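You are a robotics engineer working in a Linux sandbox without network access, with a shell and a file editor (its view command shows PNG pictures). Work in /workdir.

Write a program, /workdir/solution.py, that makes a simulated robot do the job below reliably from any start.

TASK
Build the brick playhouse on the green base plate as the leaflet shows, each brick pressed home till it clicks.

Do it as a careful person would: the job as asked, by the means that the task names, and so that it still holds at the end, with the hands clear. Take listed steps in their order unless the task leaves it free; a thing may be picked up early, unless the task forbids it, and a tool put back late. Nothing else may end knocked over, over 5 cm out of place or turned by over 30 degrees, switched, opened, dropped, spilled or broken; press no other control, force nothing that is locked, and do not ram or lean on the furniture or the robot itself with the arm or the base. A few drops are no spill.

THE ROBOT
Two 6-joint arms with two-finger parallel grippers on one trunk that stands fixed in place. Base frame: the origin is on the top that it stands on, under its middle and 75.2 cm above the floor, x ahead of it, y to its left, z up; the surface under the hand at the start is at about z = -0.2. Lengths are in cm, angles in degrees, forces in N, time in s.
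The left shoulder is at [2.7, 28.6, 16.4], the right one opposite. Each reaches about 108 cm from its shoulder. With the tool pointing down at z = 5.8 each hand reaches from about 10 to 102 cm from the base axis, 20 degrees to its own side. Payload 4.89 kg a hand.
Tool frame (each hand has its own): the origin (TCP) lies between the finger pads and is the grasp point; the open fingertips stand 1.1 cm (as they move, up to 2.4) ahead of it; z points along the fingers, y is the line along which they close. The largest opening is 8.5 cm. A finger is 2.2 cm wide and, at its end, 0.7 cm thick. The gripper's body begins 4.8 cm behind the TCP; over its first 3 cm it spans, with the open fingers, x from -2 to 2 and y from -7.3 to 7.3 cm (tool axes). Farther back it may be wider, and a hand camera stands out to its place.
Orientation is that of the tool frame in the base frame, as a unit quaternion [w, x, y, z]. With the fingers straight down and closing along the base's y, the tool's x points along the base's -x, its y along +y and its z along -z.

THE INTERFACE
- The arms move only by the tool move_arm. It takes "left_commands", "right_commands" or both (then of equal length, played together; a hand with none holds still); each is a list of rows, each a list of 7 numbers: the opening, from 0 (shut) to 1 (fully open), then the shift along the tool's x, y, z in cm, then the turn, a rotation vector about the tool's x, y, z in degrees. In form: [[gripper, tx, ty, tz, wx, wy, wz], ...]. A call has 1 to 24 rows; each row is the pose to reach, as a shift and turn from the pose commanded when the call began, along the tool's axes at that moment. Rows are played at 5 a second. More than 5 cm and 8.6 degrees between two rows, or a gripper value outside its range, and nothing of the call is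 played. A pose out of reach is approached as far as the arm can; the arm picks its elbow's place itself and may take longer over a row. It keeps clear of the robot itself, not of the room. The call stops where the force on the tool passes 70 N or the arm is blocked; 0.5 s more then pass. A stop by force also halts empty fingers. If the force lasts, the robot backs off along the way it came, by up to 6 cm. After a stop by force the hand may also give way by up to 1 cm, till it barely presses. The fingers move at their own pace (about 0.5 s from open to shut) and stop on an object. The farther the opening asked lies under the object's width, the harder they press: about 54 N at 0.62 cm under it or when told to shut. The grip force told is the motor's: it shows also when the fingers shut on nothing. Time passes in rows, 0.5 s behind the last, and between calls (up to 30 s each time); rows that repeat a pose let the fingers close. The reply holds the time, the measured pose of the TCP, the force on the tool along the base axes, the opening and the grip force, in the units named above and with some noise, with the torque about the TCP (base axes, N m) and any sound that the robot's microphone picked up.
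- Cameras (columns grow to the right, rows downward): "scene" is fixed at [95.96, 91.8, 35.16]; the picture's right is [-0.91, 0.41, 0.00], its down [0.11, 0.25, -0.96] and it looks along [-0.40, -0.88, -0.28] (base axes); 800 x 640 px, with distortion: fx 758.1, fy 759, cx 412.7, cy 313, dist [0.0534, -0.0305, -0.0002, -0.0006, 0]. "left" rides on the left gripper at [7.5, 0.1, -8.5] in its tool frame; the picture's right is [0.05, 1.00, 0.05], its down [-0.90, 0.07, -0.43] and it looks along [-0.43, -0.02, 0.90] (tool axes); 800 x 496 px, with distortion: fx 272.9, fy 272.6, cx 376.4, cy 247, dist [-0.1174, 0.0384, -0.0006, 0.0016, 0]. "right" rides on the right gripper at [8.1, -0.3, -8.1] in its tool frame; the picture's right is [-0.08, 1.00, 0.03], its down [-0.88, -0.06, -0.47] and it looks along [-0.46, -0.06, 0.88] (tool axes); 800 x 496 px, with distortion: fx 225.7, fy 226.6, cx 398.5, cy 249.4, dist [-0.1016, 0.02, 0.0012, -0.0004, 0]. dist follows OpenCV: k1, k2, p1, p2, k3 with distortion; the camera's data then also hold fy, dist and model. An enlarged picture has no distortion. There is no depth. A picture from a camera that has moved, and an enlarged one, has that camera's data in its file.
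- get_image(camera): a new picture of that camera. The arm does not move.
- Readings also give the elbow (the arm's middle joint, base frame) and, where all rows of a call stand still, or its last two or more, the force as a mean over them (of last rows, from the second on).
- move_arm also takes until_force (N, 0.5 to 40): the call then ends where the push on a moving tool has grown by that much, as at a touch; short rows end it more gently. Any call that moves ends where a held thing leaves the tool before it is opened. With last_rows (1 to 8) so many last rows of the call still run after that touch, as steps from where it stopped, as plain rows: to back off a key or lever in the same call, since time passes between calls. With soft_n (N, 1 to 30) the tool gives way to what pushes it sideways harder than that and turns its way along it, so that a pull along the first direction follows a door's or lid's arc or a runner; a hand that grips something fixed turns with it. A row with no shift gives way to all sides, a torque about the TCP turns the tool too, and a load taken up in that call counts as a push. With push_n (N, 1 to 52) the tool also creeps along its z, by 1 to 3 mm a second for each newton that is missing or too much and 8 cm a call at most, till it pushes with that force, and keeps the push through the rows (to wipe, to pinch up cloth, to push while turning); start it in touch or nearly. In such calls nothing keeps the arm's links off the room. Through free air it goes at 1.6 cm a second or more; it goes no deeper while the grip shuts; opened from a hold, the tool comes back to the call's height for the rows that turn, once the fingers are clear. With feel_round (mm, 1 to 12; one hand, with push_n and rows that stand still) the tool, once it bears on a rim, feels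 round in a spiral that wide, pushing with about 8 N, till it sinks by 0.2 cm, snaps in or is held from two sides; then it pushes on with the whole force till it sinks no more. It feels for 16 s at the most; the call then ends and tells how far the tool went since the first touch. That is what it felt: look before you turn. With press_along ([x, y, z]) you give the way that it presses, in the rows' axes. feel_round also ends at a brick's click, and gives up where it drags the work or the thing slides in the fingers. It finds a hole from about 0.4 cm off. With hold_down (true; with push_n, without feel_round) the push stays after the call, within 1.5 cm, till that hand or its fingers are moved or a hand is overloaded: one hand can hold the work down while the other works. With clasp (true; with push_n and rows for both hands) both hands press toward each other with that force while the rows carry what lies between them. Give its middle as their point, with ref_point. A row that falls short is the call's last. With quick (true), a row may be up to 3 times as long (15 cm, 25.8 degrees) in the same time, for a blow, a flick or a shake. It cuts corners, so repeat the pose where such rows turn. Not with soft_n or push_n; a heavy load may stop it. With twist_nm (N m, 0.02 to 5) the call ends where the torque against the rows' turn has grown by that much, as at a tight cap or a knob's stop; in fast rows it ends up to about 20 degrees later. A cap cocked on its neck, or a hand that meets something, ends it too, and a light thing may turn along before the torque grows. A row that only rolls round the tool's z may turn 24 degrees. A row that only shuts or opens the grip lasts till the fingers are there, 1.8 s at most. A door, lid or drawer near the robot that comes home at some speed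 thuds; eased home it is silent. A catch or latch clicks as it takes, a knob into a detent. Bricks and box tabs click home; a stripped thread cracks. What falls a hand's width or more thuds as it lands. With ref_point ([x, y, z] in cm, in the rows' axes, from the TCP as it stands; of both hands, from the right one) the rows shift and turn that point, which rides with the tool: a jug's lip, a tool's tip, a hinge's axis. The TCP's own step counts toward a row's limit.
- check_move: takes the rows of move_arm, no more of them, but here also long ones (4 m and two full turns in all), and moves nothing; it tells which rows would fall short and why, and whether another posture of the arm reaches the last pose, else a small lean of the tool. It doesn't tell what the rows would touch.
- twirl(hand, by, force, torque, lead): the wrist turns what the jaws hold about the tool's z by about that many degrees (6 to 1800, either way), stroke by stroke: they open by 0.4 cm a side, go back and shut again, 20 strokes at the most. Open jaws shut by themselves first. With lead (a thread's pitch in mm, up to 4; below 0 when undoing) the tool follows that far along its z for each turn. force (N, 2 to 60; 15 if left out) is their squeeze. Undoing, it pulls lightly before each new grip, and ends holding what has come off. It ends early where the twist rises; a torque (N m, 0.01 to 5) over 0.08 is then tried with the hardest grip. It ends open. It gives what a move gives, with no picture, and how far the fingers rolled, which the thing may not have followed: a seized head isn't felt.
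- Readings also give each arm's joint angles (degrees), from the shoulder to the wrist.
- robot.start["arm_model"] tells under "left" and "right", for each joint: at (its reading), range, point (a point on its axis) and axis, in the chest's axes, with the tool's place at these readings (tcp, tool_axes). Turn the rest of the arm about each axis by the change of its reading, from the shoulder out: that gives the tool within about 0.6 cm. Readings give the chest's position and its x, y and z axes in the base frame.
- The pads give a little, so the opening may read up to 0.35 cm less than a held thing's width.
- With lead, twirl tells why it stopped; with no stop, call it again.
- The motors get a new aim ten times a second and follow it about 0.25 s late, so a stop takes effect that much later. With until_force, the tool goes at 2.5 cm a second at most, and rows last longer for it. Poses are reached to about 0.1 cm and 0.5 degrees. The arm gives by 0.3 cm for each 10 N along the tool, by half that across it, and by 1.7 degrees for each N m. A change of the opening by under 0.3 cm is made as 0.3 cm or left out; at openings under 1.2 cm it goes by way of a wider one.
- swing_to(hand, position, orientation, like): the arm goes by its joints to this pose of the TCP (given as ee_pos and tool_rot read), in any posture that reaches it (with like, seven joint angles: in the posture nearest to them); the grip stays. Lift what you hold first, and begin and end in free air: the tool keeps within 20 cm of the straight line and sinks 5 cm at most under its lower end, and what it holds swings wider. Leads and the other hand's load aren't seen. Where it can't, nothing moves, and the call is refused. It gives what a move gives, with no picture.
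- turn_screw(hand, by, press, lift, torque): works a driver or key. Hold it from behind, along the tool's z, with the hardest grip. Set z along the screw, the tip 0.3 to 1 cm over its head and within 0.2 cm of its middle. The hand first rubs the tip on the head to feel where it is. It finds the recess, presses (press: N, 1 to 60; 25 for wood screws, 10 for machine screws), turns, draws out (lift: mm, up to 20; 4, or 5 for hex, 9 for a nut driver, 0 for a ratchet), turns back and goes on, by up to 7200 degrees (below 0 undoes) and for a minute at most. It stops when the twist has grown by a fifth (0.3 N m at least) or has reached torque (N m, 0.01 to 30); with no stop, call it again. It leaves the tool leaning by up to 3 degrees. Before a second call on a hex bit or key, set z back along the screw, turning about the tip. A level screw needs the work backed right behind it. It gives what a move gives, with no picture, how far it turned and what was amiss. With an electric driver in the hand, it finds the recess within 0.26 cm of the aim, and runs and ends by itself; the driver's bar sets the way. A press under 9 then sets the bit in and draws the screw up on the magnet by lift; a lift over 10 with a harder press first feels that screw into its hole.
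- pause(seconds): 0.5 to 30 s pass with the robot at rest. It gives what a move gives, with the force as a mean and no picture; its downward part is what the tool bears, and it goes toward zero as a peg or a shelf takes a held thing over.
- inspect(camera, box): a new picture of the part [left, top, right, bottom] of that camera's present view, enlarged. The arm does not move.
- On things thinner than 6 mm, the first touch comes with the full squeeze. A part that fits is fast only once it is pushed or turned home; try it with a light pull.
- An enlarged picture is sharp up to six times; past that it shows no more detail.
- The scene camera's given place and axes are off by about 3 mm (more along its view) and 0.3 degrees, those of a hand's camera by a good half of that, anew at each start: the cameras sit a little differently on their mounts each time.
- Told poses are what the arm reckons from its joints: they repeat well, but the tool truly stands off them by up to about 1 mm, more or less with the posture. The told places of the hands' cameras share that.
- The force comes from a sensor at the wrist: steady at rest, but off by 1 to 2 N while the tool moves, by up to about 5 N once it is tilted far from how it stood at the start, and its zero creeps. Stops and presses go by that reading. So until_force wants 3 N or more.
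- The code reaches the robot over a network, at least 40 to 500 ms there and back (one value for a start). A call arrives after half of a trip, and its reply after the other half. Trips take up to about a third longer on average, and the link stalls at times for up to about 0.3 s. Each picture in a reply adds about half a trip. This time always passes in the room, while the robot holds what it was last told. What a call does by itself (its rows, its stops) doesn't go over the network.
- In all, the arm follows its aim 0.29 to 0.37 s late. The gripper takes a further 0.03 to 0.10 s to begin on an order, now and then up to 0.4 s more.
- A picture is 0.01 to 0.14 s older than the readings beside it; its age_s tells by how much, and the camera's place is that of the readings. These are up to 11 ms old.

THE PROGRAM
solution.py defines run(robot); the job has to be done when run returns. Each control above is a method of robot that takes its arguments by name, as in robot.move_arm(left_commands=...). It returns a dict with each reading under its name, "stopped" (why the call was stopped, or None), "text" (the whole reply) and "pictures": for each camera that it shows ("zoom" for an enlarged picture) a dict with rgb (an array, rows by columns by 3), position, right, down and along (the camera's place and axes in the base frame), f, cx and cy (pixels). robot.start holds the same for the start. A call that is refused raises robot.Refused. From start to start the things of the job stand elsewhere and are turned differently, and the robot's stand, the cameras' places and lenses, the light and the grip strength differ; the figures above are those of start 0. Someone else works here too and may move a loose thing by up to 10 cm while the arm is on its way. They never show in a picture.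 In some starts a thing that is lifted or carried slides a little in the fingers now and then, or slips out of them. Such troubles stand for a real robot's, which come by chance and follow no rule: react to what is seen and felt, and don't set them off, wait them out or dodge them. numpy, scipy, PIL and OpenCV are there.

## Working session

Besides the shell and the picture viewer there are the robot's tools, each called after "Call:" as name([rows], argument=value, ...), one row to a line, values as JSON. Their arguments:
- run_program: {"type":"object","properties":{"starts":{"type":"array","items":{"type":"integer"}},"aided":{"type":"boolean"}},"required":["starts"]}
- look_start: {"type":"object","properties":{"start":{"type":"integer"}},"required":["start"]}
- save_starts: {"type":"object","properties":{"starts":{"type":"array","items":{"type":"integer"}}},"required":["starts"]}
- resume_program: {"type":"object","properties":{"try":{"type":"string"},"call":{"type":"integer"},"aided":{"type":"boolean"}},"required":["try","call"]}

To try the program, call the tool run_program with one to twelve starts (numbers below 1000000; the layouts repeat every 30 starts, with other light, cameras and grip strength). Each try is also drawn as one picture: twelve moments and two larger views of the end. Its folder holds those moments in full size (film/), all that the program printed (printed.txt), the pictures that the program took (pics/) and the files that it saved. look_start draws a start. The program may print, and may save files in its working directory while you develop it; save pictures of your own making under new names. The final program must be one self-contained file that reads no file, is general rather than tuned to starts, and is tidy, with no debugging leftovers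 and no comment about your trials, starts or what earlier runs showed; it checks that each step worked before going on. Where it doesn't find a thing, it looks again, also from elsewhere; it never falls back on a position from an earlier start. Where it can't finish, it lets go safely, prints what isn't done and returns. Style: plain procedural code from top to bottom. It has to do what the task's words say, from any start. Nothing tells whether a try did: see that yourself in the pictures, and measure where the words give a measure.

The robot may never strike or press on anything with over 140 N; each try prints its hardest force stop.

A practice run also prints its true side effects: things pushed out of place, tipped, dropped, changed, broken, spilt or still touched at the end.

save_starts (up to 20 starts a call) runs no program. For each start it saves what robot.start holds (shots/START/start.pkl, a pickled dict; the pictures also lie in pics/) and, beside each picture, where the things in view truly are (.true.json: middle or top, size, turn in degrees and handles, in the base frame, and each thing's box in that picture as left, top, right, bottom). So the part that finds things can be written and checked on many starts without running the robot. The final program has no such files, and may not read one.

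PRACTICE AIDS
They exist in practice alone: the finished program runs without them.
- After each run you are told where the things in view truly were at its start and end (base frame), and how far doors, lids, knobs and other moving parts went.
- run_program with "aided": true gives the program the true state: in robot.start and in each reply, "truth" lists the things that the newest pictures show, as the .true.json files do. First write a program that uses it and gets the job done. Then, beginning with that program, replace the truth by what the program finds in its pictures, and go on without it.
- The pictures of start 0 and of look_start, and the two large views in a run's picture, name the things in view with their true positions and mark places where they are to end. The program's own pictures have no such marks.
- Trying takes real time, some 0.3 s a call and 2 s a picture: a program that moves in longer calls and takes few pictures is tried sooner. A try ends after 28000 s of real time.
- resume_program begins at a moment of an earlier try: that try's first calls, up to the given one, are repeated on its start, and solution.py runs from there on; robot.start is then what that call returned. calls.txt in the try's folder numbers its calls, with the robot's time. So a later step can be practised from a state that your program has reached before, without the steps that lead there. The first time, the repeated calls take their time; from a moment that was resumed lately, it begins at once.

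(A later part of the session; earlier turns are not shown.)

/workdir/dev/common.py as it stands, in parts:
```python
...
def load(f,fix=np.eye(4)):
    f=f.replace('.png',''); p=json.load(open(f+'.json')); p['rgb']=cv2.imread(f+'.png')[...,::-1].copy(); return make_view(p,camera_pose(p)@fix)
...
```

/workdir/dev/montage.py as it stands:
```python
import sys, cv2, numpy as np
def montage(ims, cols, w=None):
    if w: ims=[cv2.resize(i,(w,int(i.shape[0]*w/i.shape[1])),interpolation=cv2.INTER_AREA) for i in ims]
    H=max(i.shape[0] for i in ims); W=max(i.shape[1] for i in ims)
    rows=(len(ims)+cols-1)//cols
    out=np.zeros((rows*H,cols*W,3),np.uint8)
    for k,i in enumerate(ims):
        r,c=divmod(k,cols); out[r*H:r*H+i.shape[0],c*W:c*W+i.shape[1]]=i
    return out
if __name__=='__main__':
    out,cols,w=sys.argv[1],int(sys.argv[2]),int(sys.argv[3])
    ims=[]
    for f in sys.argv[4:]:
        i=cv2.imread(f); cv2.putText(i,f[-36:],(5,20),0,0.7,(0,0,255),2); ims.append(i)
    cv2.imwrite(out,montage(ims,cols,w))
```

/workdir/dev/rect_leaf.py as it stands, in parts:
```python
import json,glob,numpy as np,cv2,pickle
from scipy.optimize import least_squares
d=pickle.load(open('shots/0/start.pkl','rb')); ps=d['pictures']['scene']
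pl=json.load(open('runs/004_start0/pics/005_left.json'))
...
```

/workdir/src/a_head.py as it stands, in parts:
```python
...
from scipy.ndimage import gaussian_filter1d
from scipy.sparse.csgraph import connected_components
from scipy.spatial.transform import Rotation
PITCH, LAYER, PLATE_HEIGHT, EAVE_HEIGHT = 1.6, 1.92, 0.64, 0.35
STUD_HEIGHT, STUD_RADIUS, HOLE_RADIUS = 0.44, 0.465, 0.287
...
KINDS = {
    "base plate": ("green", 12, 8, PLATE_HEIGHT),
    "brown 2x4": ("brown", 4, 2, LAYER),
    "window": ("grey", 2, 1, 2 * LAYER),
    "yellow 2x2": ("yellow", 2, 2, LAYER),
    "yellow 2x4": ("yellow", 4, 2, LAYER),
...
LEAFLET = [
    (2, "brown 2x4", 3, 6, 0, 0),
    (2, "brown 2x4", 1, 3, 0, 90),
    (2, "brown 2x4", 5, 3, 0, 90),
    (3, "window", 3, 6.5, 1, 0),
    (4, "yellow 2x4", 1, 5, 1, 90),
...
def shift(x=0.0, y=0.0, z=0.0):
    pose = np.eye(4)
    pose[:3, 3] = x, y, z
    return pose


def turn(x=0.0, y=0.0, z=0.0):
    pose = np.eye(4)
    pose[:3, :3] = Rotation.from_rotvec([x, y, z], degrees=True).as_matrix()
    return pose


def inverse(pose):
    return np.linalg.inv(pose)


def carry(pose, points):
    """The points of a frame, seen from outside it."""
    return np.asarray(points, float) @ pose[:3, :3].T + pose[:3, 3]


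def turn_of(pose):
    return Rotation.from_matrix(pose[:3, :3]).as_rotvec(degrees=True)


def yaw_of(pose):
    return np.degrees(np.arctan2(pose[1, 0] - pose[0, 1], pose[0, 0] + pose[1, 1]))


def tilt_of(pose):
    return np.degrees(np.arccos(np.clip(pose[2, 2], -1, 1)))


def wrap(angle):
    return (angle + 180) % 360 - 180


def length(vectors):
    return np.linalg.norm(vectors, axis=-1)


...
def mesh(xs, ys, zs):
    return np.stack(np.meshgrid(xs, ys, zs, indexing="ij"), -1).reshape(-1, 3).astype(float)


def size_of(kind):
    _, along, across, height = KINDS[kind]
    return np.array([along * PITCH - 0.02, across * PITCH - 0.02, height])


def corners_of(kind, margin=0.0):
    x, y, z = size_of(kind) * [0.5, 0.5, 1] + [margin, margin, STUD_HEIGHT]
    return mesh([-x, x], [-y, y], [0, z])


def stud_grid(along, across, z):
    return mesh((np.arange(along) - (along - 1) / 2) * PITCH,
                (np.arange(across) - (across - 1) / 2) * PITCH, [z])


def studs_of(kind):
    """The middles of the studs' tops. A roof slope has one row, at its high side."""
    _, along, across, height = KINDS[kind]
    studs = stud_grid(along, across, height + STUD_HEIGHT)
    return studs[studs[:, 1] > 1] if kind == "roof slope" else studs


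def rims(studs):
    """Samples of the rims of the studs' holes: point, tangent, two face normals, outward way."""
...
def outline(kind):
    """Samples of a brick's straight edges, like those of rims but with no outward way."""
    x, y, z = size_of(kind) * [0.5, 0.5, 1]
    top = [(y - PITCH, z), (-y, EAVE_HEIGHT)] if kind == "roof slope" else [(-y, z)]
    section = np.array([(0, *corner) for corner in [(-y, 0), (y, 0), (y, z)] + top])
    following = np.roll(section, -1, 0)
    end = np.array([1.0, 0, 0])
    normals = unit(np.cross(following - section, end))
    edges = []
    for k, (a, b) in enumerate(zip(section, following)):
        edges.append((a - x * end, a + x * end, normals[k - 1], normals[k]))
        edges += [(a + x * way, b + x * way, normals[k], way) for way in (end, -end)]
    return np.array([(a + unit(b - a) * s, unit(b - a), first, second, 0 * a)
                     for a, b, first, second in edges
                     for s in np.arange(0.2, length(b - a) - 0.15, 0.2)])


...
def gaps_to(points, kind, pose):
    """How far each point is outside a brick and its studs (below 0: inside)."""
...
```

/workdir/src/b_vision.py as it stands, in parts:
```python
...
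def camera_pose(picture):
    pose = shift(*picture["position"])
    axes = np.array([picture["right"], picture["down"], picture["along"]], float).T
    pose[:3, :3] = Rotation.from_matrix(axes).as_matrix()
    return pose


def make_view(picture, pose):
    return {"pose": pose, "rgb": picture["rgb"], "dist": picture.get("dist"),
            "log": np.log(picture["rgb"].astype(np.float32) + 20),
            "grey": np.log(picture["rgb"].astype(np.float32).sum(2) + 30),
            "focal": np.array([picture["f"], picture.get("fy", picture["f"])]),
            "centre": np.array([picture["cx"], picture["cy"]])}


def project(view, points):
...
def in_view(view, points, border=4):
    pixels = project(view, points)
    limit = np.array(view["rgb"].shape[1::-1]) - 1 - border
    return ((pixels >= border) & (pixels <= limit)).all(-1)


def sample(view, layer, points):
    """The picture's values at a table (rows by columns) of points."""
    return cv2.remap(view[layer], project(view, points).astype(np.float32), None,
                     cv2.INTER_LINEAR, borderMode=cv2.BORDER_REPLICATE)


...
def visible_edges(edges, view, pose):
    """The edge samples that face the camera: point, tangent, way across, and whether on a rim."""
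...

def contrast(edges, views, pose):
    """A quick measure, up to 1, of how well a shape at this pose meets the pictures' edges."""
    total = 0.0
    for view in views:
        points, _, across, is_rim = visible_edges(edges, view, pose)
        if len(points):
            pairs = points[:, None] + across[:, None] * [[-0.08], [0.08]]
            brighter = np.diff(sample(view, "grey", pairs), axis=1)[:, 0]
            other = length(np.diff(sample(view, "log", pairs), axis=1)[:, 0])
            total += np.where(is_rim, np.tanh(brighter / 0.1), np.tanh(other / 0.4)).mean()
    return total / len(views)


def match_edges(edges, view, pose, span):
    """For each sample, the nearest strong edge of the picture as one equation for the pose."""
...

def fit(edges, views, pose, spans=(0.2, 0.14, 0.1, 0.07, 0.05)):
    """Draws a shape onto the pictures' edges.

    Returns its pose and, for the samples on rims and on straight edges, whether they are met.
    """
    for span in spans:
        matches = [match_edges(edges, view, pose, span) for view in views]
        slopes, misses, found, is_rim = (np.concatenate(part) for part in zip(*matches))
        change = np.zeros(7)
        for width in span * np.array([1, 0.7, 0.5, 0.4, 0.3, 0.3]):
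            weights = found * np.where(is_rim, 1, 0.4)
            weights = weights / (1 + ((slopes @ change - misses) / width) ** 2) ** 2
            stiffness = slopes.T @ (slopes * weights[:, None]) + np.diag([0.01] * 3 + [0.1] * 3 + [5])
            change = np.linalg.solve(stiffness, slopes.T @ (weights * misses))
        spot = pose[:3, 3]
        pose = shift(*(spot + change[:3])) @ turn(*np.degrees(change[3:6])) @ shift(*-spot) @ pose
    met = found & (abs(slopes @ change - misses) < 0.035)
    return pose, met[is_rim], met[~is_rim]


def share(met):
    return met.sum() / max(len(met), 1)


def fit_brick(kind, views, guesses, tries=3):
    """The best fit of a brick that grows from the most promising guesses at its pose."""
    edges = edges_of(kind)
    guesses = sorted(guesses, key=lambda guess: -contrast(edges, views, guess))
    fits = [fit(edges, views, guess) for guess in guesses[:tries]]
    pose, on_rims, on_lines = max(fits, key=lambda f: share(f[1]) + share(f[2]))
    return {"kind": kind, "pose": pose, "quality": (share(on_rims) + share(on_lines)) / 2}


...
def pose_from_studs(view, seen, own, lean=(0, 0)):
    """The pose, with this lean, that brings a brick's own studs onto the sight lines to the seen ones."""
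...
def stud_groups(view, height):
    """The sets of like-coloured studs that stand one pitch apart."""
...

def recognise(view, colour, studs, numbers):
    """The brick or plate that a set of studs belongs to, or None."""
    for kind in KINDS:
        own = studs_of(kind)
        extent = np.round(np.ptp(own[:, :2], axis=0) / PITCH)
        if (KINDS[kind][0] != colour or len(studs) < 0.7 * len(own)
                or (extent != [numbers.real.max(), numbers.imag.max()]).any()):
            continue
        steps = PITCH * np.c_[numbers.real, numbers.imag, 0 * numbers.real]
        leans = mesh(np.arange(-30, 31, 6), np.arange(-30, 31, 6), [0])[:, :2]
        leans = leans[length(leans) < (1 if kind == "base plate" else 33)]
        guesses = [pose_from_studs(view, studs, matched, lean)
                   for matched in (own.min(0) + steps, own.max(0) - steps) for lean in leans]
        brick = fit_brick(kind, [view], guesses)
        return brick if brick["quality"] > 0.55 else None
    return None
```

View /workdir/dev/m1.png

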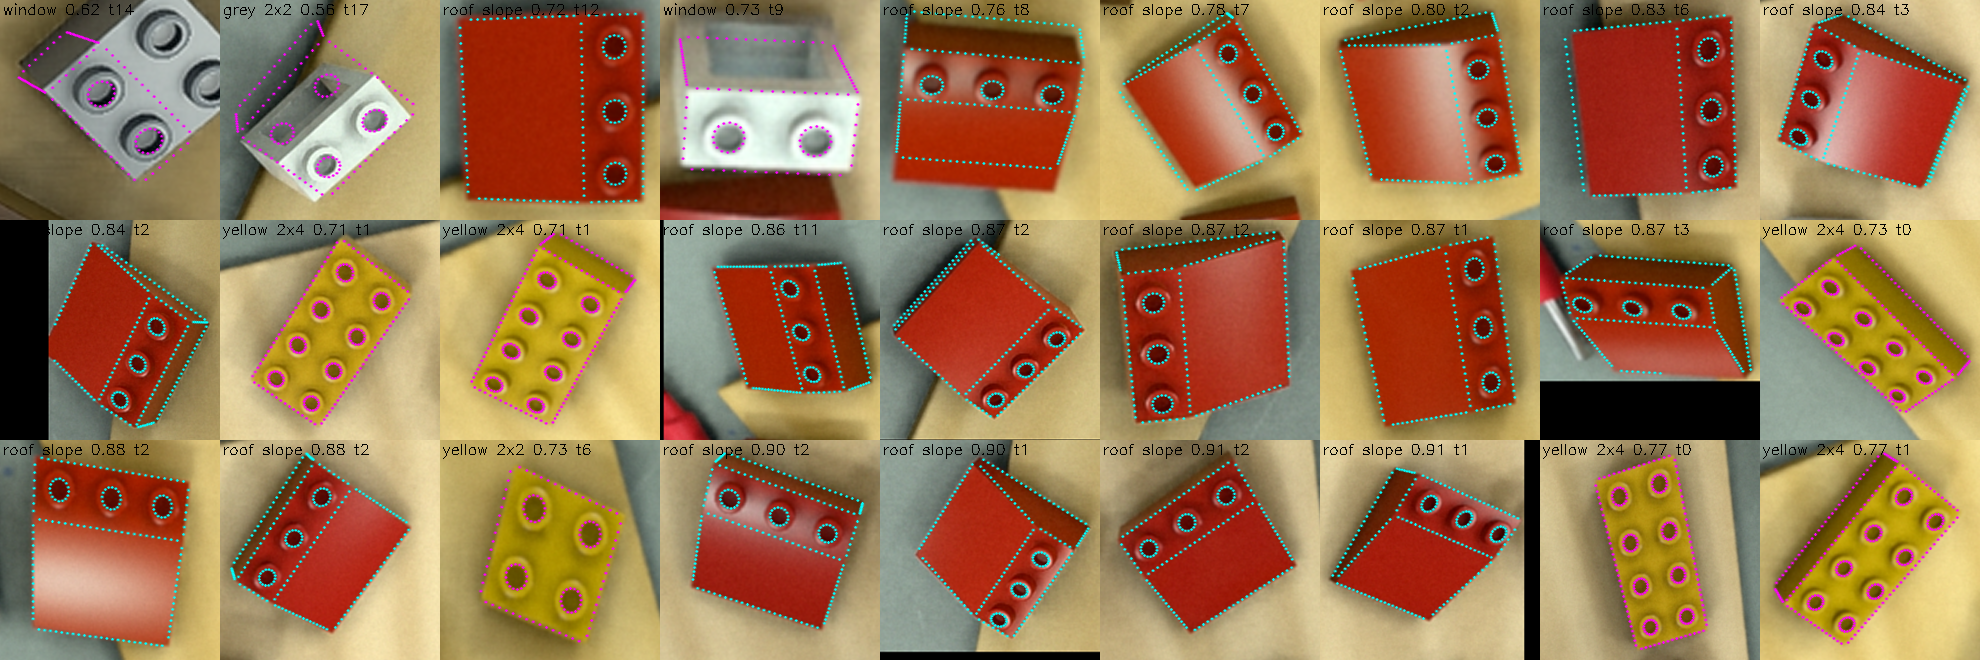

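```bash
cd /workdir; python3 - <<'E'
s=open('src/a_head.py').read()
s=s.replace('''        edges.append((a - x * end, a + x * end, normals[k - 1], normals[k]))
''','''        if normals[k - 1] @ normals[k] < 0.8:
            edges.append((a - x * end, a + x * end, normals[k - 1], normals[k]))
''')
s=s.replace("from scipy.sparse","from scipy.optimize import least_squares\nfrom scipy.sparse")
s+='''
def top_of(kind, pose):
    return carry(pose, corners_of(kind))[:, 2].max()


def foot_of(kind, pose):
    return carry(pose, corners_of(kind))[:, 2].min()


def overlap(kind, pose, other_kind, other_pose):
    x, y, _ = size_of(kind) / 2 - 0.5
    inside = mesh(np.linspace(-x, x, 7), np.linspace(-y, y, 3), [0.6])
    return gaps_to(carry(pose, inside), other_kind, other_pose).min() < 0


def hidden_by(points, eye, kind, pose):
    """Whether a brick lies between each point and the eye."""
    start, end = carry(inverse(pose), points), carry(inverse(pose), eye)
    box = size_of(kind) * [[-0.5, -0.5, 0], [0.5, 0.5, 1]]
    crossings = (box[:, None] - start) / (end - start + 1e-9)
    return crossings.max(0).min(1) > np.maximum(crossings.min(0).max(1), 0.005)

'''
open('src/a_head.py','w').write(s)
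s=open('src/b_vision.py').read()
i=s.index('def recognise')
s=s[:i]+'''def recognise(view, colour, studs, numbers):
    """The brick that a set of studs belongs to, or None."""
    for kind in KINDS:
        own = studs_of(kind)
        extent = np.round(np.ptp(own[:, :2], axis=0) / PITCH)
        if (KINDS[kind][0] == colour != "green" and len(studs) >= 0.7 * len(own)
                and (extent == [numbers.real.max(), numbers.imag.max()]).all()):
            steps = PITCH * np.c_[numbers.real, numbers.imag, 0 * numbers.real]
            leans = mesh(np.arange(-30, 31, 6), np.arange(-30, 31, 6), [0])
            fits = [fit_brick(kind, view, [pose_from_studs(view, studs, matched, lean)
                                           for lean in leans[length(leans) < 33]])
                    for matched in (own.min(0) + steps, own.max(0) - steps)]
            brick = max(fits, key=lambda candidate: candidate["quality"])
            whole = in_view(view, carry(brick["pose"], corners_of(kind, 1.0)[1::2])).all()
            return brick if whole and brick["quality"] > 0.6 else None
    return None

'''
s=s.replace('''def contrast(edges, views, pose):
    """A quick measure, up to 1, of how well a shape at this pose meets the pictures' edges."""
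    total = 0.0
    for view in views:
        points, _, across, is_rim = visible_edges(edges, view, pose)
        if len(points):
            pairs = points[:, None] + across[:, None] * [[-0.08], [0.08]]
            brighter = np.diff(sample(view, "grey", pairs), axis=1)[:, 0]
            other = length(np.diff(sample(view, "log", pairs), axis=1)[:, 0])
            total += np.where(is_rim, np.tanh(brighter / 0.1), np.tanh(other / 0.4)).mean()
    return total / len(views)
''','''def contrast(edges, view, pose):
    """A quick measure, up to 1, of how well a shape at this pose meets the picture's edges."""
    points, _, across, is_rim = visible_edges(edges, view, pose)
    if not len(points):
        return 0.0
    pairs = points[:, None] + across[:, None] * [[-0.08], [0.08]]
    brighter = np.diff(sample(view, "grey", pairs), axis=1)[:, 0]
    other = length(np.diff(sample(view, "log", pairs), axis=1)[:, 0])
    return np.where(is_rim, np.tanh(brighter / 0.1), np.tanh(other / 0.4)).mean()
''')
s=s.replace("def fit(edges, views,","def fit(edges, view,").replace("the pictures' edges","the picture's edges")
s=s.replace('''        matches = [match_edges(edges, view, pose, span) for view in views]
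        slopes, misses, found, is_rim = (np.concatenate(part) for part in zip(*matches))
''','''        slopes, misses, found, is_rim = match_edges(edges, view, pose, span)
''')
s=s.replace("fit_brick(kind, views,","fit_brick(kind, view,").replace("(edges, views, guess)","(edges, view, guess)")
open('src/b_vision.py','w').write(s)
E
cat > src/c_motion.py <<'E'

# ---------------------------------------------------------------- the arms
# A hand's frame is its tool frame turned upright: z points from the fingertips to the wrist and
# the camera rides on the side of -x.

HANDS = {"left": 1, "right": -1}
UPRIGHT = np.diag([-1.0, 1.0, -1.0, 1.0])
FULL_GAP, ARM_OFFSET, ARM_REACH = 8.52, 13.3, 84.0
ROW_SHIFT, ROW_TURN, HIGH = 4.8, 8.0, 29.0

# What is known of the robot and the room; run() fills it.
world = {}


def tip_length(gap):
    """How far the fingertips stand ahead of the tool's origin at this opening."""
    return np.interp(gap, [0, 1.6, 3.2, 4.8, 6.4, 7.4, 8.5], [2.42, 2.45, 2.36, 2.17, 1.83, 1.52, 1.1])


def measured(hand):
    w, x, y, z = world["reading"][hand + "_tool_rot"]
    pose = shift(*world["reading"][hand + "_ee_pos"])
    pose[:3, :3] = Rotation.from_quat([x, y, z, w]).as_matrix()
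    return pose @ UPRIGHT


def finger_gap(hand):
    return world["reading"][hand + "_finger_gap"]


def arm_heading(hand, pose):
    x, y = pose[:2, 3] - world[hand]["foot"]
    aside = np.arcsin(ARM_OFFSET / max(np.hypot(x, y), ARM_OFFSET))
    return np.degrees(np.arctan2(y, x) + HANDS[hand] * aside)


def wrist_angle(hand, pose):
    return wrap(yaw_of(pose) - arm_heading(hand, pose))


def reachable(hand, pose):
    wrist = carry(pose, [0, 0, 24])
    return abs(wrist_angle(hand, pose)) < 170 and 25 < length(wrist[:2] - world[hand]["foot"]) < ARM_REACH


def path(hand, start, goal, step=ROW_SHIFT):
    """The poses of a straight way, turning to the side that the wrist allows."""
    ends = []
    for pose in (start, goal):
        yaw = arm_heading(hand, pose) + wrist_angle(hand, pose)
        ends.append(np.r_[pose[:3, 3], turn_of(pose @ turn(z=-yaw)), yaw])
    change = ends[1] - ends[0]
    count = int(max(length(change[:3]) / step, length(change[3:]) / ROW_TURN)) + 1
    return [shift(*values[:3]) @ turn(*values[3:6]) @ turn(z=values[6])
            for values in np.linspace(*ends, count + 1)[1:]]


def play(paths, **options):
    """Takes the hands along their poses. Returns whether they got to the end unstopped."""
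    count = max(map(len, paths.values()))
    for first in range(0, count, 21):
        parts = {hand: (poses + poses[-1:] * count)[first:min(first + 21, count)]
                 for hand, poses in paths.items()}
        commands = {}
        for hand, poses in parts.items():
            steps = [UPRIGHT @ inverse(world[hand]["aim"]) @ pose @ UPRIGHT for pose in poses]
            opening = min(world[hand]["gap"] / FULL_GAP, 1.0)
            commands[hand + "_commands"] = [np.r_[opening, step[:3, 3], turn_of(step)].tolist()
                                            for step in steps]
        reply = world["reading"] = world["robot"].move_arm(**commands, **options)
        world["clicks"] += any(line.startswith("heard") and "click" in line
                               for line in reply["text"].splitlines())
        for hand, poses in parts.items():
            follow_aim(hand, poses, reply["stopped"])
        if reply["stopped"]:
            return False
    return True


def follow_aim(hand, poses, stopped):
    """Keeps track of the commanded pose, round which the measured one scatters a little."""
    now, aim = measured(hand), poses[-1]
    if stopped:
        way = [pose for start, goal in zip([world[hand]["aim"]] + poses, poses)
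               for pose in path(hand, start, goal, 0.04)]
        aim = min(way, key=lambda pose: length(pose[:3, 3] - now[:3, 3]))
    error = inverse(aim) @ now
    trust = 1.0 if length(error[:3, 3]) > 0.25 or length(turn_of(error)) > 1.2 else 0.0 if stopped else 0.3
    world[hand]["aim"] = aim @ shift(*trust * error[:3, 3]) @ turn(*trust * turn_of(error))


def move(hand, *legs, **options):
    """Takes a hand along legs, each a goal and the length of the steps that lead to it."""
    poses = [world[hand]["aim"]]
    for goal, step in legs:
        poses += path(hand, poses[-1], goal, step)
    return play({hand: poses[1:]}, **options)


def set_fingers(hand, gap):
    world[hand]["gap"] = gap
    play({hand: [world[hand]["aim"]] * 2})


def raised(pose, height):
    """The pose, lifted to this height if it lies lower."""
    return shift(z=max(height - pose[2, 3], 0)) @ pose


def standing_things():
    """Kind and pose of all that is known to stand on the table."""
    things = [(brick["kind"], brick["pose"]) for brick in world["loose"]]
    if world["plate"] is not None:
        things += [(kind, world["plate"] @ pose) for kind, pose in world["built"]]
    return things


def travel(hand, goal, hanging=4.2):
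    """Takes a hand to a pose, with what hangs under it clear of all that stands on the way."""
    other, = set(HANDS) - {hand}
    park(other)
    start = world[hand]["aim"]
    way = np.linspace(start[:2, 3], goal[:2, 3], 20)
    tops = [top_of(*thing) for thing in standing_things() if length(way - thing[1][:2, 3]).min() < 14]
    height = max(tops + [world["table"] + 4]) + 2 + hanging
    poses = [pose for pose in (raised(start, height), raised(goal, height), goal)]
    legs = [(pose, ROW_SHIFT) for pose, last in zip(poses, [start] + poses) if not np.allclose(pose, last)]
    return not legs or move(hand, *legs)


def park(hand):
    start, goal = world[hand]["aim"], shift(48, 52 * HANDS[hand], HIGH)
    if length(start[:3, 3] - goal[:3, 3]) > 1:
        move(hand, (raised(start, 20), ROW_SHIFT), (goal, ROW_SHIFT))


def look(hand, points):
    """An enlarged picture of these points from a hand's camera."""
    whole = dict(world[hand]["lens"], pose=measured(hand) @ world[hand]["mount"])
    size = np.array(whole["rgb"].shape[1::-1])
    pixels = project(whole, points)
    low = np.clip(pixels.min(0), 0, size - 40)
    high = np.clip(pixels.max(0), low + 40, size)
    reply = world["robot"].inspect(camera=hand, box=[int(side) for side in (*low, *high)])
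    picture = reply["pictures"]["zoom"]
    return make_view(picture, camera_pose(picture) @ world[hand]["camera error"])


def look_down(hand, spot, height=HIGH, yaw=0.0, half=(12, 18)):
    """Takes an open hand over a spot and looks at the table round it."""
    world[hand]["gap"] = FULL_GAP
    frame = shift(*spot[:2]) @ turn(z=yaw)
    height = max(height, HIGH - 2.5 * max(spot[0] - 30, 0))
    travel(hand, frame @ shift(1, 0, height))
    return look(hand, carry(frame, mesh([-half[0], half[0]], [-half[1], half[1]], [2.5])))


def hand_for(spot):
    return "left" if spot[1] > 0 else "right"

E
cat > src/d_find.py <<'E'

# ---------------------------------------------------------------- the plate

def hidden_by_hand(points, eye, hand):
    """Whether the fingers or their links lie between each point and the hand's camera."""
    gap = finger_gap(hand)
    frame = inverse(measured(hand) @ shift(z=-tip_length(gap)))
    start, end = carry(frame, points), carry(frame, eye)
    hidden = np.zeros(len(points), bool)
    for x in (-1.3, 1.3):
        part = (x - start[:, 0]) / (end[0] - start[:, 0] + 1e-9)
        _, y, z = (start + (end - start) * part[:, None]).T
        aside = abs(y) - gap / 2
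        solid = (z > 0) & (aside > -0.1) & (aside < 1.6 + 2 * np.maximum(z - 3, 0)) | (z > 5.5)
        hidden |= solid & (part > 0) & (part < 1)
    return hidden


def house_edges(hand, view, plate, blockers=()):
    """The samples of the plate and of the studs built on it that the camera can see."""
    edges = np.concatenate([outline("base plate")]
                           + [rims(carry(pose, studs_of(kind))) for kind, pose in world["built"]])
    points, eye = carry(plate, edges[:, 0]), view["pose"][:3, 3]
    hidden = hidden_by_hand(points, eye, hand)
    for kind, pose in [(kind, plate @ pose) for kind, pose in world["built"][1:]] + list(blockers):
        hidden |= hidden_by(points, eye, kind, pose)
    return edges[~hidden]


def fit_plate(hand, view, guess, blockers=()):
    """The plate's pose near a guess, or None if its studs or its rim aren't there."""
    edges = house_edges(hand, view, guess, blockers)
    steps = np.linspace(-0.3, 0.3, 5)
    guess = max((shift(*step) @ guess for step in mesh(steps, steps, [0])),
                key=lambda pose: contrast(edges[::3], view, pose))
    pose, on_rims, on_lines = fit(edges, view, guess)
    beyond = stud_grid(14, 10, PLATE_HEIGHT + STUD_HEIGHT)
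    beyond = beyond[(abs(beyond[:, :2]) > size_of("base plate")[:2] / 2).any(1)]
    strays = sum(contrast(rims(stud[None]), view, pose) > 0.75 for stud in beyond
                 if in_view(view, carry(pose, stud), 20))
    good = on_rims.sum() > 100 and share(on_rims) > 0.5 and share(on_lines) > 0.3 and strays < 3
    return pose if good and tilt_of(pose) < 3 else None


def plate_studs(view):
    """The largest set of green studs in a view, with their numbers."""
    groups = [(studs, numbers) for colour, studs, numbers
              in stud_groups(view, world["table"] + PLATE_HEIGHT + STUD_HEIGHT)
              if colour == "green" and len(studs) >= 12]
    return max(groups, key=lambda group: len(group[0]), default=([], []))


def spot_plate(hand, view, blockers=()):
    """The plate's pose wherever it lies in the view, or None."""
    studs, numbers = plate_studs(view)
    if not len(studs):
        return None
    corner, guesses = studs_of("base plate").min(0), []
    for quarter in (1, 1j, -1, -1j):
        cells = np.c_[(numbers * quarter).real, (numbers * quarter).imag, 0 * numbers.real]
        cells -= cells.min(0)
        for offset in mesh(np.arange(12 - cells[:, 0].max()), np.arange(8 - cells[:, 1].max()), [0]):
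            guesses.append(pose_from_studs(view, studs, corner + PITCH * (cells + offset)))

    def merit(pose):
        moved = 0 if world["plate"] is None else length(carry(pose - world["plate"], [5, 0, 0]))
        return contrast(house_edges(hand, view, pose, blockers), view, pose) - 0.01 * min(moved, 1.5)

    return fit_plate(hand, view, max(guesses, key=merit), blockers) if guesses else None


def track_plate(hand, view, blockers=()):
    """Brings the plate's pose up to date. Returns whether the view shows it."""
    pose = fit_plate(hand, view, world["plate"], blockers)
    if pose is None:
        pose = spot_plate(hand, view, blockers)
    if pose is not None:
        world["plate"] = pose
    return pose is not None


def find_plate(spot):
    """Looks down near a spot until the whole plate is in view."""
    hand, yaw = hand_for(spot), 0.0
    for _ in range(4):
        view = look_down(hand, spot, yaw=yaw)
        pose = spot_plate(hand, view)
        if pose is None:
            studs, _ = plate_studs(view)
            spot, yaw = studs.mean(0) if len(studs) else spot, wrap(2 * yaw + 90) / 2
        elif in_view(view, carry(pose, corners_of("base plate", 0.5))).all():
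            world["plate"] = pose
            return True
        else:
            spot, yaw = pose[:3, 3], wrap(2 * yaw_of(pose) + 180) / 2
    return False


def calibrate(hand):
    """Finds how a hand's camera truly sits, from three looks at the bare plate and one touch."""
    world[hand]["camera error"] = np.eye(4)
    cameras, plates = [], []
    for yaw, aside in ((-100, -3), (100, 3), (0, 0)):
        view = look_down(hand, world["plate"][:3, 3] + [0, aside, 0], 19, yaw, (11, 12))
        pose = spot_plate(hand, view)
        if pose is None:
            return False
        world["plate"] = pose
        cameras.append(view["pose"])
        plates.append(inverse(view["pose"]) @ pose)
    stud = shift(*carry(pose, [PITCH / 2, PITCH / 2, PLATE_HEIGHT + STUD_HEIGHT + tip_length(0)]))
    world[hand]["gap"] = 0.0
    move(hand, (shift(z=4) @ stud, 3), (shift(z=1.3) @ stud, 1))
    if move(hand, (shift(z=-0.9) @ stud, 0.11), until_force=4):
        return False
    table = measured(hand)[2, 3] - tip_length(0) - STUD_HEIGHT - PLATE_HEIGHT
    corners = corners_of("base plate")[1::2]

    def misses(values):
        error = shift(*values[:3]) @ turn(*values[3:6])
        plate = shift(*values[6:8], table) @ turn(z=values[8])
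        return np.r_[np.ravel([carry(camera @ error @ seen - plate, corners)
                               for camera, seen in zip(cameras, plates)]), 0.1 * values[:6]]

    best = least_squares(misses, np.r_[np.zeros(6), pose[:2, 3], yaw_of(pose)])
    if abs(best.fun).max() > 0.2:
        return False
    world[hand]["camera error"] = shift(*best.x[:3]) @ turn(*best.x[3:6])
    world["plate"], world["table"] = shift(*best.x[6:8], table) @ turn(z=best.x[8]), table
    return True


def search_plate():
    """Looks for the plate where it was, then all along the middle of the table."""
    if world["plate"] is not None and find_plate(world["plate"][:3, 3]):
        return True
    for spot in mesh([52, 40, 64], [1, -18, 18], [0]):
        studs, _ = plate_studs(look_down(hand_for(spot), spot))
        if len(studs) and find_plate(studs.mean(0)):
            return True
    return False


# ---------------------------------------------------------------- the loose bricks

def refit_brick(brick, view):
    steps = np.linspace(-0.3, 0.3, 5)
    return fit_brick(brick["kind"], view, [shift(*step) @ brick["pose"] for step in mesh(steps, steps, [0])], 1)


def note_bricks(view):
    """Brings the list of loose bricks up to date. Returns the spots of studs that it can't place."""
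    seen, unexplained = [], []
    for brick in world["loose"]:
        if in_view(view, carry(brick["pose"], corners_of(brick["kind"]))).all():
            again = refit_brick(brick, view)
            if again["quality"] < 0.35:
                continue
            brick = again if again["quality"] > brick["quality"] - 0.05 else brick
        seen.append(brick)
    for group in stud_groups(view, world["table"] + 3.1):
        brick = recognise(view, *group)
        if brick and -0.6 < foot_of(brick["kind"], brick["pose"]) - world["table"] < 1.6:
            seen.append(brick)
        elif group[0] != "green":
            unexplained.append(group[1].mean(0))
    world["loose"] = []
    for brick in sorted(seen, key=lambda b: -b["quality"] - 0.15 * np.log(len(studs_of(b["kind"])))):
        if not any(overlap(brick["kind"], brick["pose"], *thing) for thing in standing_things()):
            world["loose"].append(brick)
    return unexplained


def missing_kinds():
    needed = [entry[1] for entry in LEAFLET[len(world["built"]) - 1:]]
    found = [brick["kind"] for brick in world["loose"]]
    return {kind for kind in needed if found.count(kind) < needed.count(kind)}


def survey(offset=0.0):
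    """Looks over both sides of the table and, while bricks are missing, its middle and all doubts."""
    doubts = []
    for hand in HANDS:
        world[hand]["gap"] = FULL_GAP
    play({hand: path(hand, world[hand]["aim"], raised(world[hand]["aim"], 20)) for hand in HANDS})
    xs = np.array([35, 47, 59, 71]) + offset
    for x, y in [(x, 44 + offset) for x in xs] + [(x, 22 + offset) for x in xs[::-1]]:
        play({hand: path(hand, world[hand]["aim"], shift(x + 1, side * y, HIGH))
              for hand, side in HANDS.items()})
        for hand, side in HANDS.items():
            doubts += note_bricks(look(hand, mesh([x - 12, x + 12], [side * y - 18, side * y + 18], [2.5])))
    for spot in doubts:
        explained = any(gaps_to(spot, *thing) < 1.5 for thing in standing_things())
        if missing_kinds() and not explained and spot[0] > 27 and reachable(hand_for(spot), shift(*spot)):
            note_bricks(look_down(hand_for(spot), spot + [3, 0, 0], 20))
    for x in xs[::-1]:
        if missing_kinds():
            note_bricks(look_down("left", [min(x, 68), 1]))

E
cat > src/e_task.py <<'E'

# ---------------------------------------------------------------- choosing a grip

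def hand_points(gap):
    """Points on the fingers, their links and the camera, from between the fingertips."""
    fingers = np.concatenate([
        mesh(np.linspace(-1.1, 1.1, 7), [0, 0.35, 0.7], [0, 0.35]),
        mesh(np.linspace(-1.1, 1.1, 5), [0, 0.7, 1.35], np.linspace(0.8, 3.6, 5)),
        mesh(np.linspace(-2, 2, 5), [0, 1.2, 2.4], [4.0]),
        mesh(np.linspace(-2, 2, 5), [3, 4.5], [6.0])]) + [0, gap / 2, 0]
    return np.concatenate([fingers, fingers * [1, -1, 1], mesh([-11, -8.5, -6], [-2.5, 0, 2.5], [7.8])])


def room_for(tips, gap, things):
    """The least distance between the hand, with its fingertips at this pose, and the things."""
    points = carry(tips, hand_points(gap))
    near = [thing for thing in things if length(thing[1][:2, 3] - tips[:2, 3]) < 18]
    return min([gaps_to(points, *thing).min() for thing in near] + [5.0])


def grips_on(kind):
    """The ways to hold a brick: the fingertips' pose on it, the width held and a cost."""
    long, wide, height = size_of(kind)
    studs = studs_of(kind)
    level = height - (1.6 if kind == "window" else 1.0)
    ways = []
    if kind != "roof slope":
        reach = min(long / 2 - 1.1, 1.7)
        ways += [(shift(x, 0, level), wide, abs(x) + (kind == "window"))
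                 for x in np.arange(-1.6, 1.7, 0.4) if abs(x) < reach]
    if long < 7:
        middle = 0.6 if kind == "roof slope" else 0.0
        ways += [(shift(0, middle + y, level) @ turn(z=90), long, 0.1 * long + 2 * abs(y))
                 for y in (-0.3, 0, 0.3)]
    if kind != "window":
        ways += [(shift(x, studs[:, 1].mean(), height + 0.17), np.ptp(studs[:, 1]) + 2 * STUD_RADIUS, 3 + abs(x))
                 for x in np.unique(studs[:, 0])[1:] - PITCH / 2]
    return [{"tips": tips @ turn(z=flip), "width": width, "cost": cost, "by studs": tips[2, 3] > height}
            for tips, width, cost in ways for flip in (0, 180)]


def hand_pose(tips, width):
    return tips @ shift(z=tip_length(width))


def awkwardness(hand, pose):
    """A cost for a wrist near its stop and for a camera near the leaflet's stand."""
    camera = carry(pose, [-10, 0, 8])
    return max(abs(wrist_angle(hand, pose)) - 100, 0) / 150 + 0.3 * max(32 - camera[0], 0)


def placing_grips(hand, kind, target):
    """The grips with which a brick can be brought to its place on the plate."""
    grips = []
    for grip in grips_on(kind):
        tips = shift(z=0.3 * grip["by studs"]) @ target @ grip["tips"]
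        pose = hand_pose(world["plate"] @ tips, grip["width"])
        room = room_for(tips, grip["width"] + 0.5, world["built"])
        if room > (0.0 if grip["by studs"] else 0.25) and reachable(hand, pose):
            outlook = 0.08 * length(carry(tips, [-8, 0, 0])[:2])
            grips.append(dict(grip, cost=grip["cost"] + outlook + awkwardness(hand, pose)))
    return grips


def best_pick(hand, brick, grips):
    """The best of the grips for a brick as it lies, or None."""
    kind, (long, wide, _) = brick["kind"], size_of(brick["kind"])
    others = [thing for thing in standing_things() if thing[1] is not brick["pose"]]
    picks = []
    for spin in range(0, 360, 360 if kind == "roof slope" else 90 if long == wide else 180):
        for grip in grips:
            tips = brick["pose"] @ turn(z=spin) @ grip["tips"]
            pose = hand_pose(tips, grip["width"])
            for slack in (1.0, 0.5):
                gap = grip["width"] + slack
                room = min(room_for(tips, gap, others),
                           carry(tips, hand_points(gap))[:, 2].min() - world["table"])
                if room > 0.12 and reachable(hand, pose):
                    cost = grip["cost"] + awkwardness(hand, pose) + 5 * max(0.5 - room, 0) - slack
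                    picks.append(dict(grip, cost=cost, hand=hand, brick=brick, spin=spin, gap=gap))
    return min(picks, key=lambda pick: pick["cost"], default=None)


def choose_pick(bricks, target):
    """The best hand, brick and grip for a place on the plate, or None."""
    picks = []
    for hand in HANDS if bricks else ():
        grips = placing_grips(hand, bricks[0]["kind"], target)
        for brick in bricks:
            across = -HANDS[hand] * brick["pose"][1, 3]
            pick = best_pick(hand, brick, grips) if across < 22 else None
            if pick:
                picks.append(dict(pick, cost=pick["cost"] + 0.3 * max(across + 5, 0)))
    return min(picks, key=lambda pick: pick["cost"], default=None)


# ---------------------------------------------------------------- taking and setting a brick

def holds(hand, width):
    return abs(finger_gap(hand) - width) < 0.35


def let_go(hand):
    """Opens the fingers a little and draws them straight back."""
    set_fingers(hand, finger_gap(hand) + 0.6)
    move(hand, (world[hand]["aim"] @ shift(z=1.5), 0.8), (world[hand]["aim"] @ shift(z=4.5), 3.1))


def take(pick):
    """Grips a loose brick and lifts it. Returns its pose in the hand, or None."""
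    hand, brick, kind = pick["hand"], pick["brick"], pick["brick"]["kind"]
    grip = hand_pose(turn(z=pick["spin"]) @ pick["tips"], pick["width"])
    world[hand]["gap"] = FULL_GAP
    travel(hand, brick["pose"] @ grip @ shift(z=4))
    again = refit_brick(brick, look(hand, carry(brick["pose"], corners_of(kind, 1.5))))
    if again["quality"] < 0.45:
        return None
    pose = again["pose"] @ grip
    world[hand]["gap"] = pick["gap"]
    above = pose @ shift(z=size_of(kind)[2] + STUD_HEIGHT + 0.6 - pick["tips"][2, 3])
    move(hand, (above, 0.8))
    if not move(hand, (pose, 0.15), until_force=4):
        if length(measured(hand)[:3, 3] - pose[:3, 3]) > (0.1 if pick["by studs"] else 0.3):
            move(hand, (pose @ shift(z=5), 2))
            return None
    set_fingers(hand, 0.0)
    if not holds(hand, pick["width"]):
        let_go(hand)
        return None
    world["loose"] = [other for other in world["loose"] if other is not brick]
    move(hand, (shift(z=2) @ world[hand]["aim"], 0.7))
    return inverse(hand_pose(pick["tips"], pick["width"]))


def find_in_hand(hand, kind, held, view):
    """The held brick's pose in the hand, also after a slide in the fingers, or None."""
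    now = measured(hand)
    tips = shift(z=-tip_length(finger_gap(hand)))
    searches = (mesh(np.linspace(-0.3, 0.3, 5), [0], np.linspace(-0.2, 0.2, 3)),
                mesh(np.linspace(-1.5, 1.5, 21), np.linspace(-30, 30, 11), np.linspace(-1, 0.6, 9)))
    for slides in searches:
        brick = fit_brick(kind, view, [now @ shift(x, 0, z) @ tips @ turn(y=pitch) @ inverse(tips) @ held
                                       for x, pitch, z in slides])
        if brick["quality"] > 0.6:
            break
    return inverse(now) @ brick["pose"] if brick["quality"] > 0.45 else None


def check_work(hand, kind, target, held):
    """One look at both the plate and the held brick. Returns the brick's pose in the hand, or None."""
    studs = studs_of("base plate")
    near = studs[length(studs[:, :2] - target[:2, 3]) < 8 + target[2, 3]]
    view = look(hand, np.r_[carry(measured(hand) @ held, corners_of(kind, 1.5)), carry(world["plate"], near)])
    held = find_in_hand(hand, kind, held, view)
    if held is not None and track_plate(hand, view, [(kind, measured(hand) @ held)]):
        return held
    return None


def way_in(kind, target):
    """The shift that keeps a sinking brick off its neighbours, and the height that clears them."""
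    x, y, _ = size_of(kind) / 2
    body = carry(target, mesh(np.linspace(-x, x, 13), np.linspace(-y, y, 9), [1.0]))
    near = [thing for thing in world["built"] if gaps_to(body, *thing).min() < 0.3]
    steps = sorted(mesh([-0.25, 0, 0.25], [-0.25, 0, 0.25], [0]), key=length)
    aside = max(steps, key=lambda step: all(gaps_to(body + step, *thing).min() > 0.2 for thing in near))
    return aside, max([top_of(*thing) - target[2, 3] for thing in near] + [1.0]) + 1.0


def seat_error(kind, target, pose):
    """How far a brick's underside is beside its place, and how high its highest corner is over it."""
    misses = carry(inverse(world["plate"]) @ pose - target, corners_of(kind)[::2])
    return length(misses[:, :2].mean(0)), misses[:, 2].mean(), misses[:, 2].max()


def lower_onto_studs(hand, kind, target, held, width):
    """Brings the held brick down until the studs have entered it. Returns its pose in the hand, or None."""
    aside, clear = way_in(kind, target)

    def over(height, step=(0, 0)):
        return world["plate"] @ shift(*step[:2], height) @ target @ inverse(held)

    travel(hand, over(clear, aside))
    held = check_work(hand, kind, target, held) if holds(hand, width) else None
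    for attempt in range(6):
        if held is None:
            return None
        beside, height, _ = seat_error(kind, target, measured(hand) @ held)
        legs = [(over(1.0), 0.3)]
        if height > 1.1 or beside > 0.5:
            legs = [(raised(world[hand]["aim"], over(clear)[2, 3] - 0.3), 0.5),
                    (over(clear - 0.3, aside), 0.4), (over(1.1, aside), 0.4)]
        move(hand, *legs, (over(0.8), 0.15), (over(0.05), 0.12), until_force=5)
        held = check_work(hand, kind, target, held) if holds(hand, width) else None
        if held is not None:
            beside, height, _ = seat_error(kind, target, measured(hand) @ held)
            if beside < 0.12 and height < 0.37:
                return held
    return None


def press(hand):
    """Presses down, harder each time, till a click is heard. Returns whether it was."""
    clicks = world["clicks"]
    for force in (25, 40):
        move(hand, (shift(z=-0.7 - 0.035 * force) @ world[hand]["aim"], 0.2), until_force=force)
        if world["clicks"] > clicks:
            return True
    return False


def press_from_above(hand, kind, target):
    """Presses a brick that sits on its studs home with the shut fingertips."""
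    studs = studs_of(kind)
    spot = carry(world["plate"] @ target, studs.mean(0))
    pose = hand_pose(shift(*spot) @ turn(z=yaw_of(world[hand]["aim"])), 0)
    world[hand]["gap"] = 0.0
    move(hand, (shift(z=3) @ pose, 1), (shift(z=1) @ pose, 1))
    move(hand, (shift(z=-0.3) @ pose, 0.12), until_force=5)
    press(hand)
    move(hand, (shift(z=4) @ pose, 2))


def inspect_brick(hand, kind, target):
    """Looks at a brick that has been set. Returns its pose, or None if it isn't at its place."""
    set_fingers(hand, FULL_GAP)
    found = check_work(hand, kind, target, inverse(measured(hand)) @ world["plate"] @ target)
    return None if found is None else measured(hand) @ found


def add_brick(kind, target):
    """Fetches one brick and presses it home. Returns whether it sits."""
    for attempt in range(6):
        pick = choose_pick([brick for brick in world["loose"] if brick["kind"] == kind], target)
        if pick is None:
            survey(3.0 * (-1) ** attempt)
            continue
        hand, spot = pick["hand"], pick["brick"]["pose"][:3, 3]
        yaw = yaw_of(pick["brick"]["pose"] @ turn(z=pick["spin"]) @ pick["tips"])
        note_bricks(look_down(hand, spot + carry(turn(z=yaw), [2, 0, 0]), 20, yaw, (10, 11)))
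        pick = choose_pick([brick for brick in world["loose"]
                            if brick["kind"] == kind and length(brick["pose"][:3, 3] - spot) < 3], target)
        held = take(pick) if pick else None
        if held is None:
            continue
        hand, clicks = pick["hand"], world["clicks"]
        held = lower_onto_studs(hand, kind, target, held, pick["width"])
        if held is None:
            return False
        if not pick["by studs"]:
            press(hand)
        let_go(hand)
        for _ in range(3):
            pose = inspect_brick(hand, kind, target)
            if pose is None:
                return False
            beside, _, highest = seat_error(kind, target, pose)
            if world["clicks"] > clicks and highest < 0.15:
                return True
            press_from_above(hand, kind, target)
        return False
    return False


# ---------------------------------------------------------------- the job

def set_up(robot):
    world.update(robot=robot, reading=robot.start, clicks=0, table=0.0, plate=None, loose=[],
                 built=[("base plate", np.eye(4))])
    for hand in HANDS:
        picture = robot.start["pictures"][hand]
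        world[hand] = {"aim": measured(hand), "gap": FULL_GAP, "camera error": np.eye(4),
                       "lens": make_view(picture, None),
                       "mount": inverse(measured(hand)) @ camera_pose(picture),
                       "foot": np.array(robot.start["arm_model"][hand]["point"][0][:2])}


def prepare():
    """Finds the plate, calibrates both cameras on it and finds the bricks."""
    if not search_plate():
        return False
    for hand in sorted(HANDS, key=lambda name: name != hand_for(world["plate"][:3, 3])):
        if not any(calibrate(hand) or not search_plate() for _ in range(4)):
            return False
    if world["plate"][0, 0] > 0:
        world["plate"] = world["plate"] @ turn(z=180)
    survey()
    return True


def build():
    for _, kind, column, row, layer, spin in LEAFLET[len(world["built"]) - 1:]:
        target = shift((column - 6) * PITCH, (row - 4) * PITCH, PLATE_HEIGHT + layer * LAYER) @ turn(z=spin)
        if not add_brick(kind, target):
            return
        world["built"].append((kind, target))


def run(robot):
    set_up(robot)
    if prepare():
        build()
    for hand in HANDS:
        park(hand)
    for step, kind, *_ in LEAFLET[len(world["built"]) - 1:]:
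        print(f"Not done: the {kind} of step {step}.")
E
cat > dev/debug_tail.py <<'E'


# ======== development wrapper ========
import pickle as _pk, time as _tm, traceback as _tb
np.set_printoptions(suppress=True, precision=2, linewidth=200)
_L = open('log.txt', 'w'); _N = {'calls': 0, 'depth': 0}
def _log(*a): print(f"[{_N['calls']}]", ' ' * _N['depth'], *a, file=_L); _L.flush()
def _f(x):
    if isinstance(x, np.ndarray) and x.shape == (4, 4):
        y = yaw_of(x); return f"{x[:3,3]}y{y:.1f}t{turn_of(turn(z=-y)@x)[:2].round(1)}"
    if isinstance(x, dict):
        if 'rgb' in x: return 'view'
        if 'tips' in x: return f"pick({x.get('hand')} {_f(x['brick'])} tips{_f(x['tips'])} w{x['width']:.1f} gap{x['gap']:.1f} c{x['cost']:.1f})"
        if 'quality' in x: return f"{x['kind']} {_f(x['pose'])} q{x['quality']:.2f}"
    if isinstance(x, (float, np.floating)): return f'{x:.3f}'
    if isinstance(x, (tuple, list)): return '(' + ', '.join(map(_f, x)) + ')'
    return str(x)
class _Robot:
    def __init__(s, r): s.r = r; s.start = r.start; s.Refused = r.Refused
    def __getattr__(s, n):
        def call(**kw):
            _N['calls'] += 1; r = getattr(s.r, n)(**kw)
            if n == 'move_arm':
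                ex = [l[:18] if 'as much as was asked' in l else l[:200] for l in r['text'].split('\n') if not l.startswith(('left_', 'right_', 'chest', 'time', 'left j', 'right j'))]
                h = 'left' if 'left_commands' in kw else 'right'; o = {k: v for k, v in kw.items() if 'commands' not in k}
                if ex or o: _log('  move', h, o, r[h + '_ee_pos'], 'F', r[h + '_force'], 'gap', r[h + '_finger_gap'], ex)
            return r
        return call
def _wrap(n, args=False):
    if n not in globals(): return
    g = globals()[n]
    def w(*a, **k):
        if args: _log('>', n, _f(a))
        _N['depth'] += 1
        try: r = g(*a, **k)
        finally: _N['depth'] -= 1
        _log(n, '=', _f(r), _f(world['plate']) if n in ('track_plate', 'calibrate') else '', _f(world[a[0]]['camera error']) if n == 'calibrate' else '', f"q{_N.get('q',0):.2f} gap{finger_gap(a[0])}" if n == 'find_in_hand' else '')
        if n == 'survey':
            _log('missing', missing_kinds())
            for b in world['loose']: _log('  ', _f(b))
        return r
    globals()[n] = w
for _n in 'calibrate find_plate survey choose_pick take find_in_hand track_plate seat_error press inspect_brick'.split(): _wrap(_n)
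for _n in 'add_brick press_from_above put_down free_spot recover stand_up search_brick find_fallen regrip make_room'.split(): _wrap(_n, True)
_fb = fit_brick
def fit_brick(*a, **k):
    r = _fb(*a, **k); _N['q'] = r['quality']; return r
def _state(): return {k: ({a: (dict(b, rgb=np.zeros((496, 800, 0)), log=None, grey=None) if a == 'lens' else b) for a, b in v.items()} if k in HANDS else {a: b for a, b in v.items() if a != 'pictures'} if k == 'reading' else v) for k, v in world.items() if k != 'robot'}
_S = open('states.pkl', 'wb')
_lk = look
def look(hand, points):
    v = _lk(hand, points); _pk.dump(('look', _N['calls'], hand, v['pose'], v['focal'], v['centre'], _state()), _S); _S.flush(); return v
_ab = add_brick
def add_brick(*a):
    _pk.dump(('brick', _N['calls'], _state()), _S); _S.flush(); _log('=== brick', len(world['built']), 't', world['reading']['time'], 'real %.0f' % (_tm.time() - _N['t0']))
    if len(world['built']) > _STOP: return False
    return _ab(*a)
_run = run
def run(robot):
    _N['t0'] = _tm.time(); robot = _Robot(robot)
    if _RESUME:
        _N['calls'], st = _pk.loads(_RESUME)
        globals()['set_up'] = lambda r: world.update(st, robot=r); globals()['prepare'] = lambda: True
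    try: _run(robot)
    except Exception: _log(_tb.format_exc()); print(_tb.format_exc()[-700:])
    print('built', len(world['built']) - 1, 'real %.0f' % (_tm.time() - _N['t0']))
    if world['plate'] is not None:
        p = robot.get_image(camera='scene')['pictures']['scene']; u = project(make_view(p, camera_pose(p)), carry(world['plate'], mesh([-11, 11], [-8, 8], [0, 11])))
        robot.inspect(camera='scene', box=[int(x) for x in np.r_[np.maximum(u.min(0), 0), np.minimum(u.max(0), [800, 640])]])
E
cat > dev/build.py <<'E'
"""build.py [final] [stop=N] [resume=RUN:BRICK] [extra=file]: concatenates src/*.py into solution.py"""
import sys,glob,pickle
o=dict(a.split('=') if '=' in a else (a,1) for a in sys.argv[1:])
s=''.join(open(f).read() for f in sorted(glob.glob('src/*.py')))
def states(run):
    f=open(glob.glob(f'runs/{run}*/**/states.pkl',recursive=True)[0],'rb')
    while True:
        try: yield pickle.load(f)
        except EOFError: return
if 'final' not in o:
    res=None
    if 'resume' in o:
        run,k=o['resume'].split(':'); e=[e for e in states(run) if e[0]=='brick' and len(e[2]['built'])==int(k)][0]; res=pickle.dumps(e[1:]); print('resume at call',e[1])
    s+=open('dev/debug_tail.py').read()+f"_STOP={o.get('stop',99)}\n_RESUME={res!r}\n"
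    if 'extra' in o: s+=open(o['extra']).read()
compile(s,'solution.py','exec'); open('solution.py','w').write(s)
E
python3 dev/build.py
```

```text
(no output)
```

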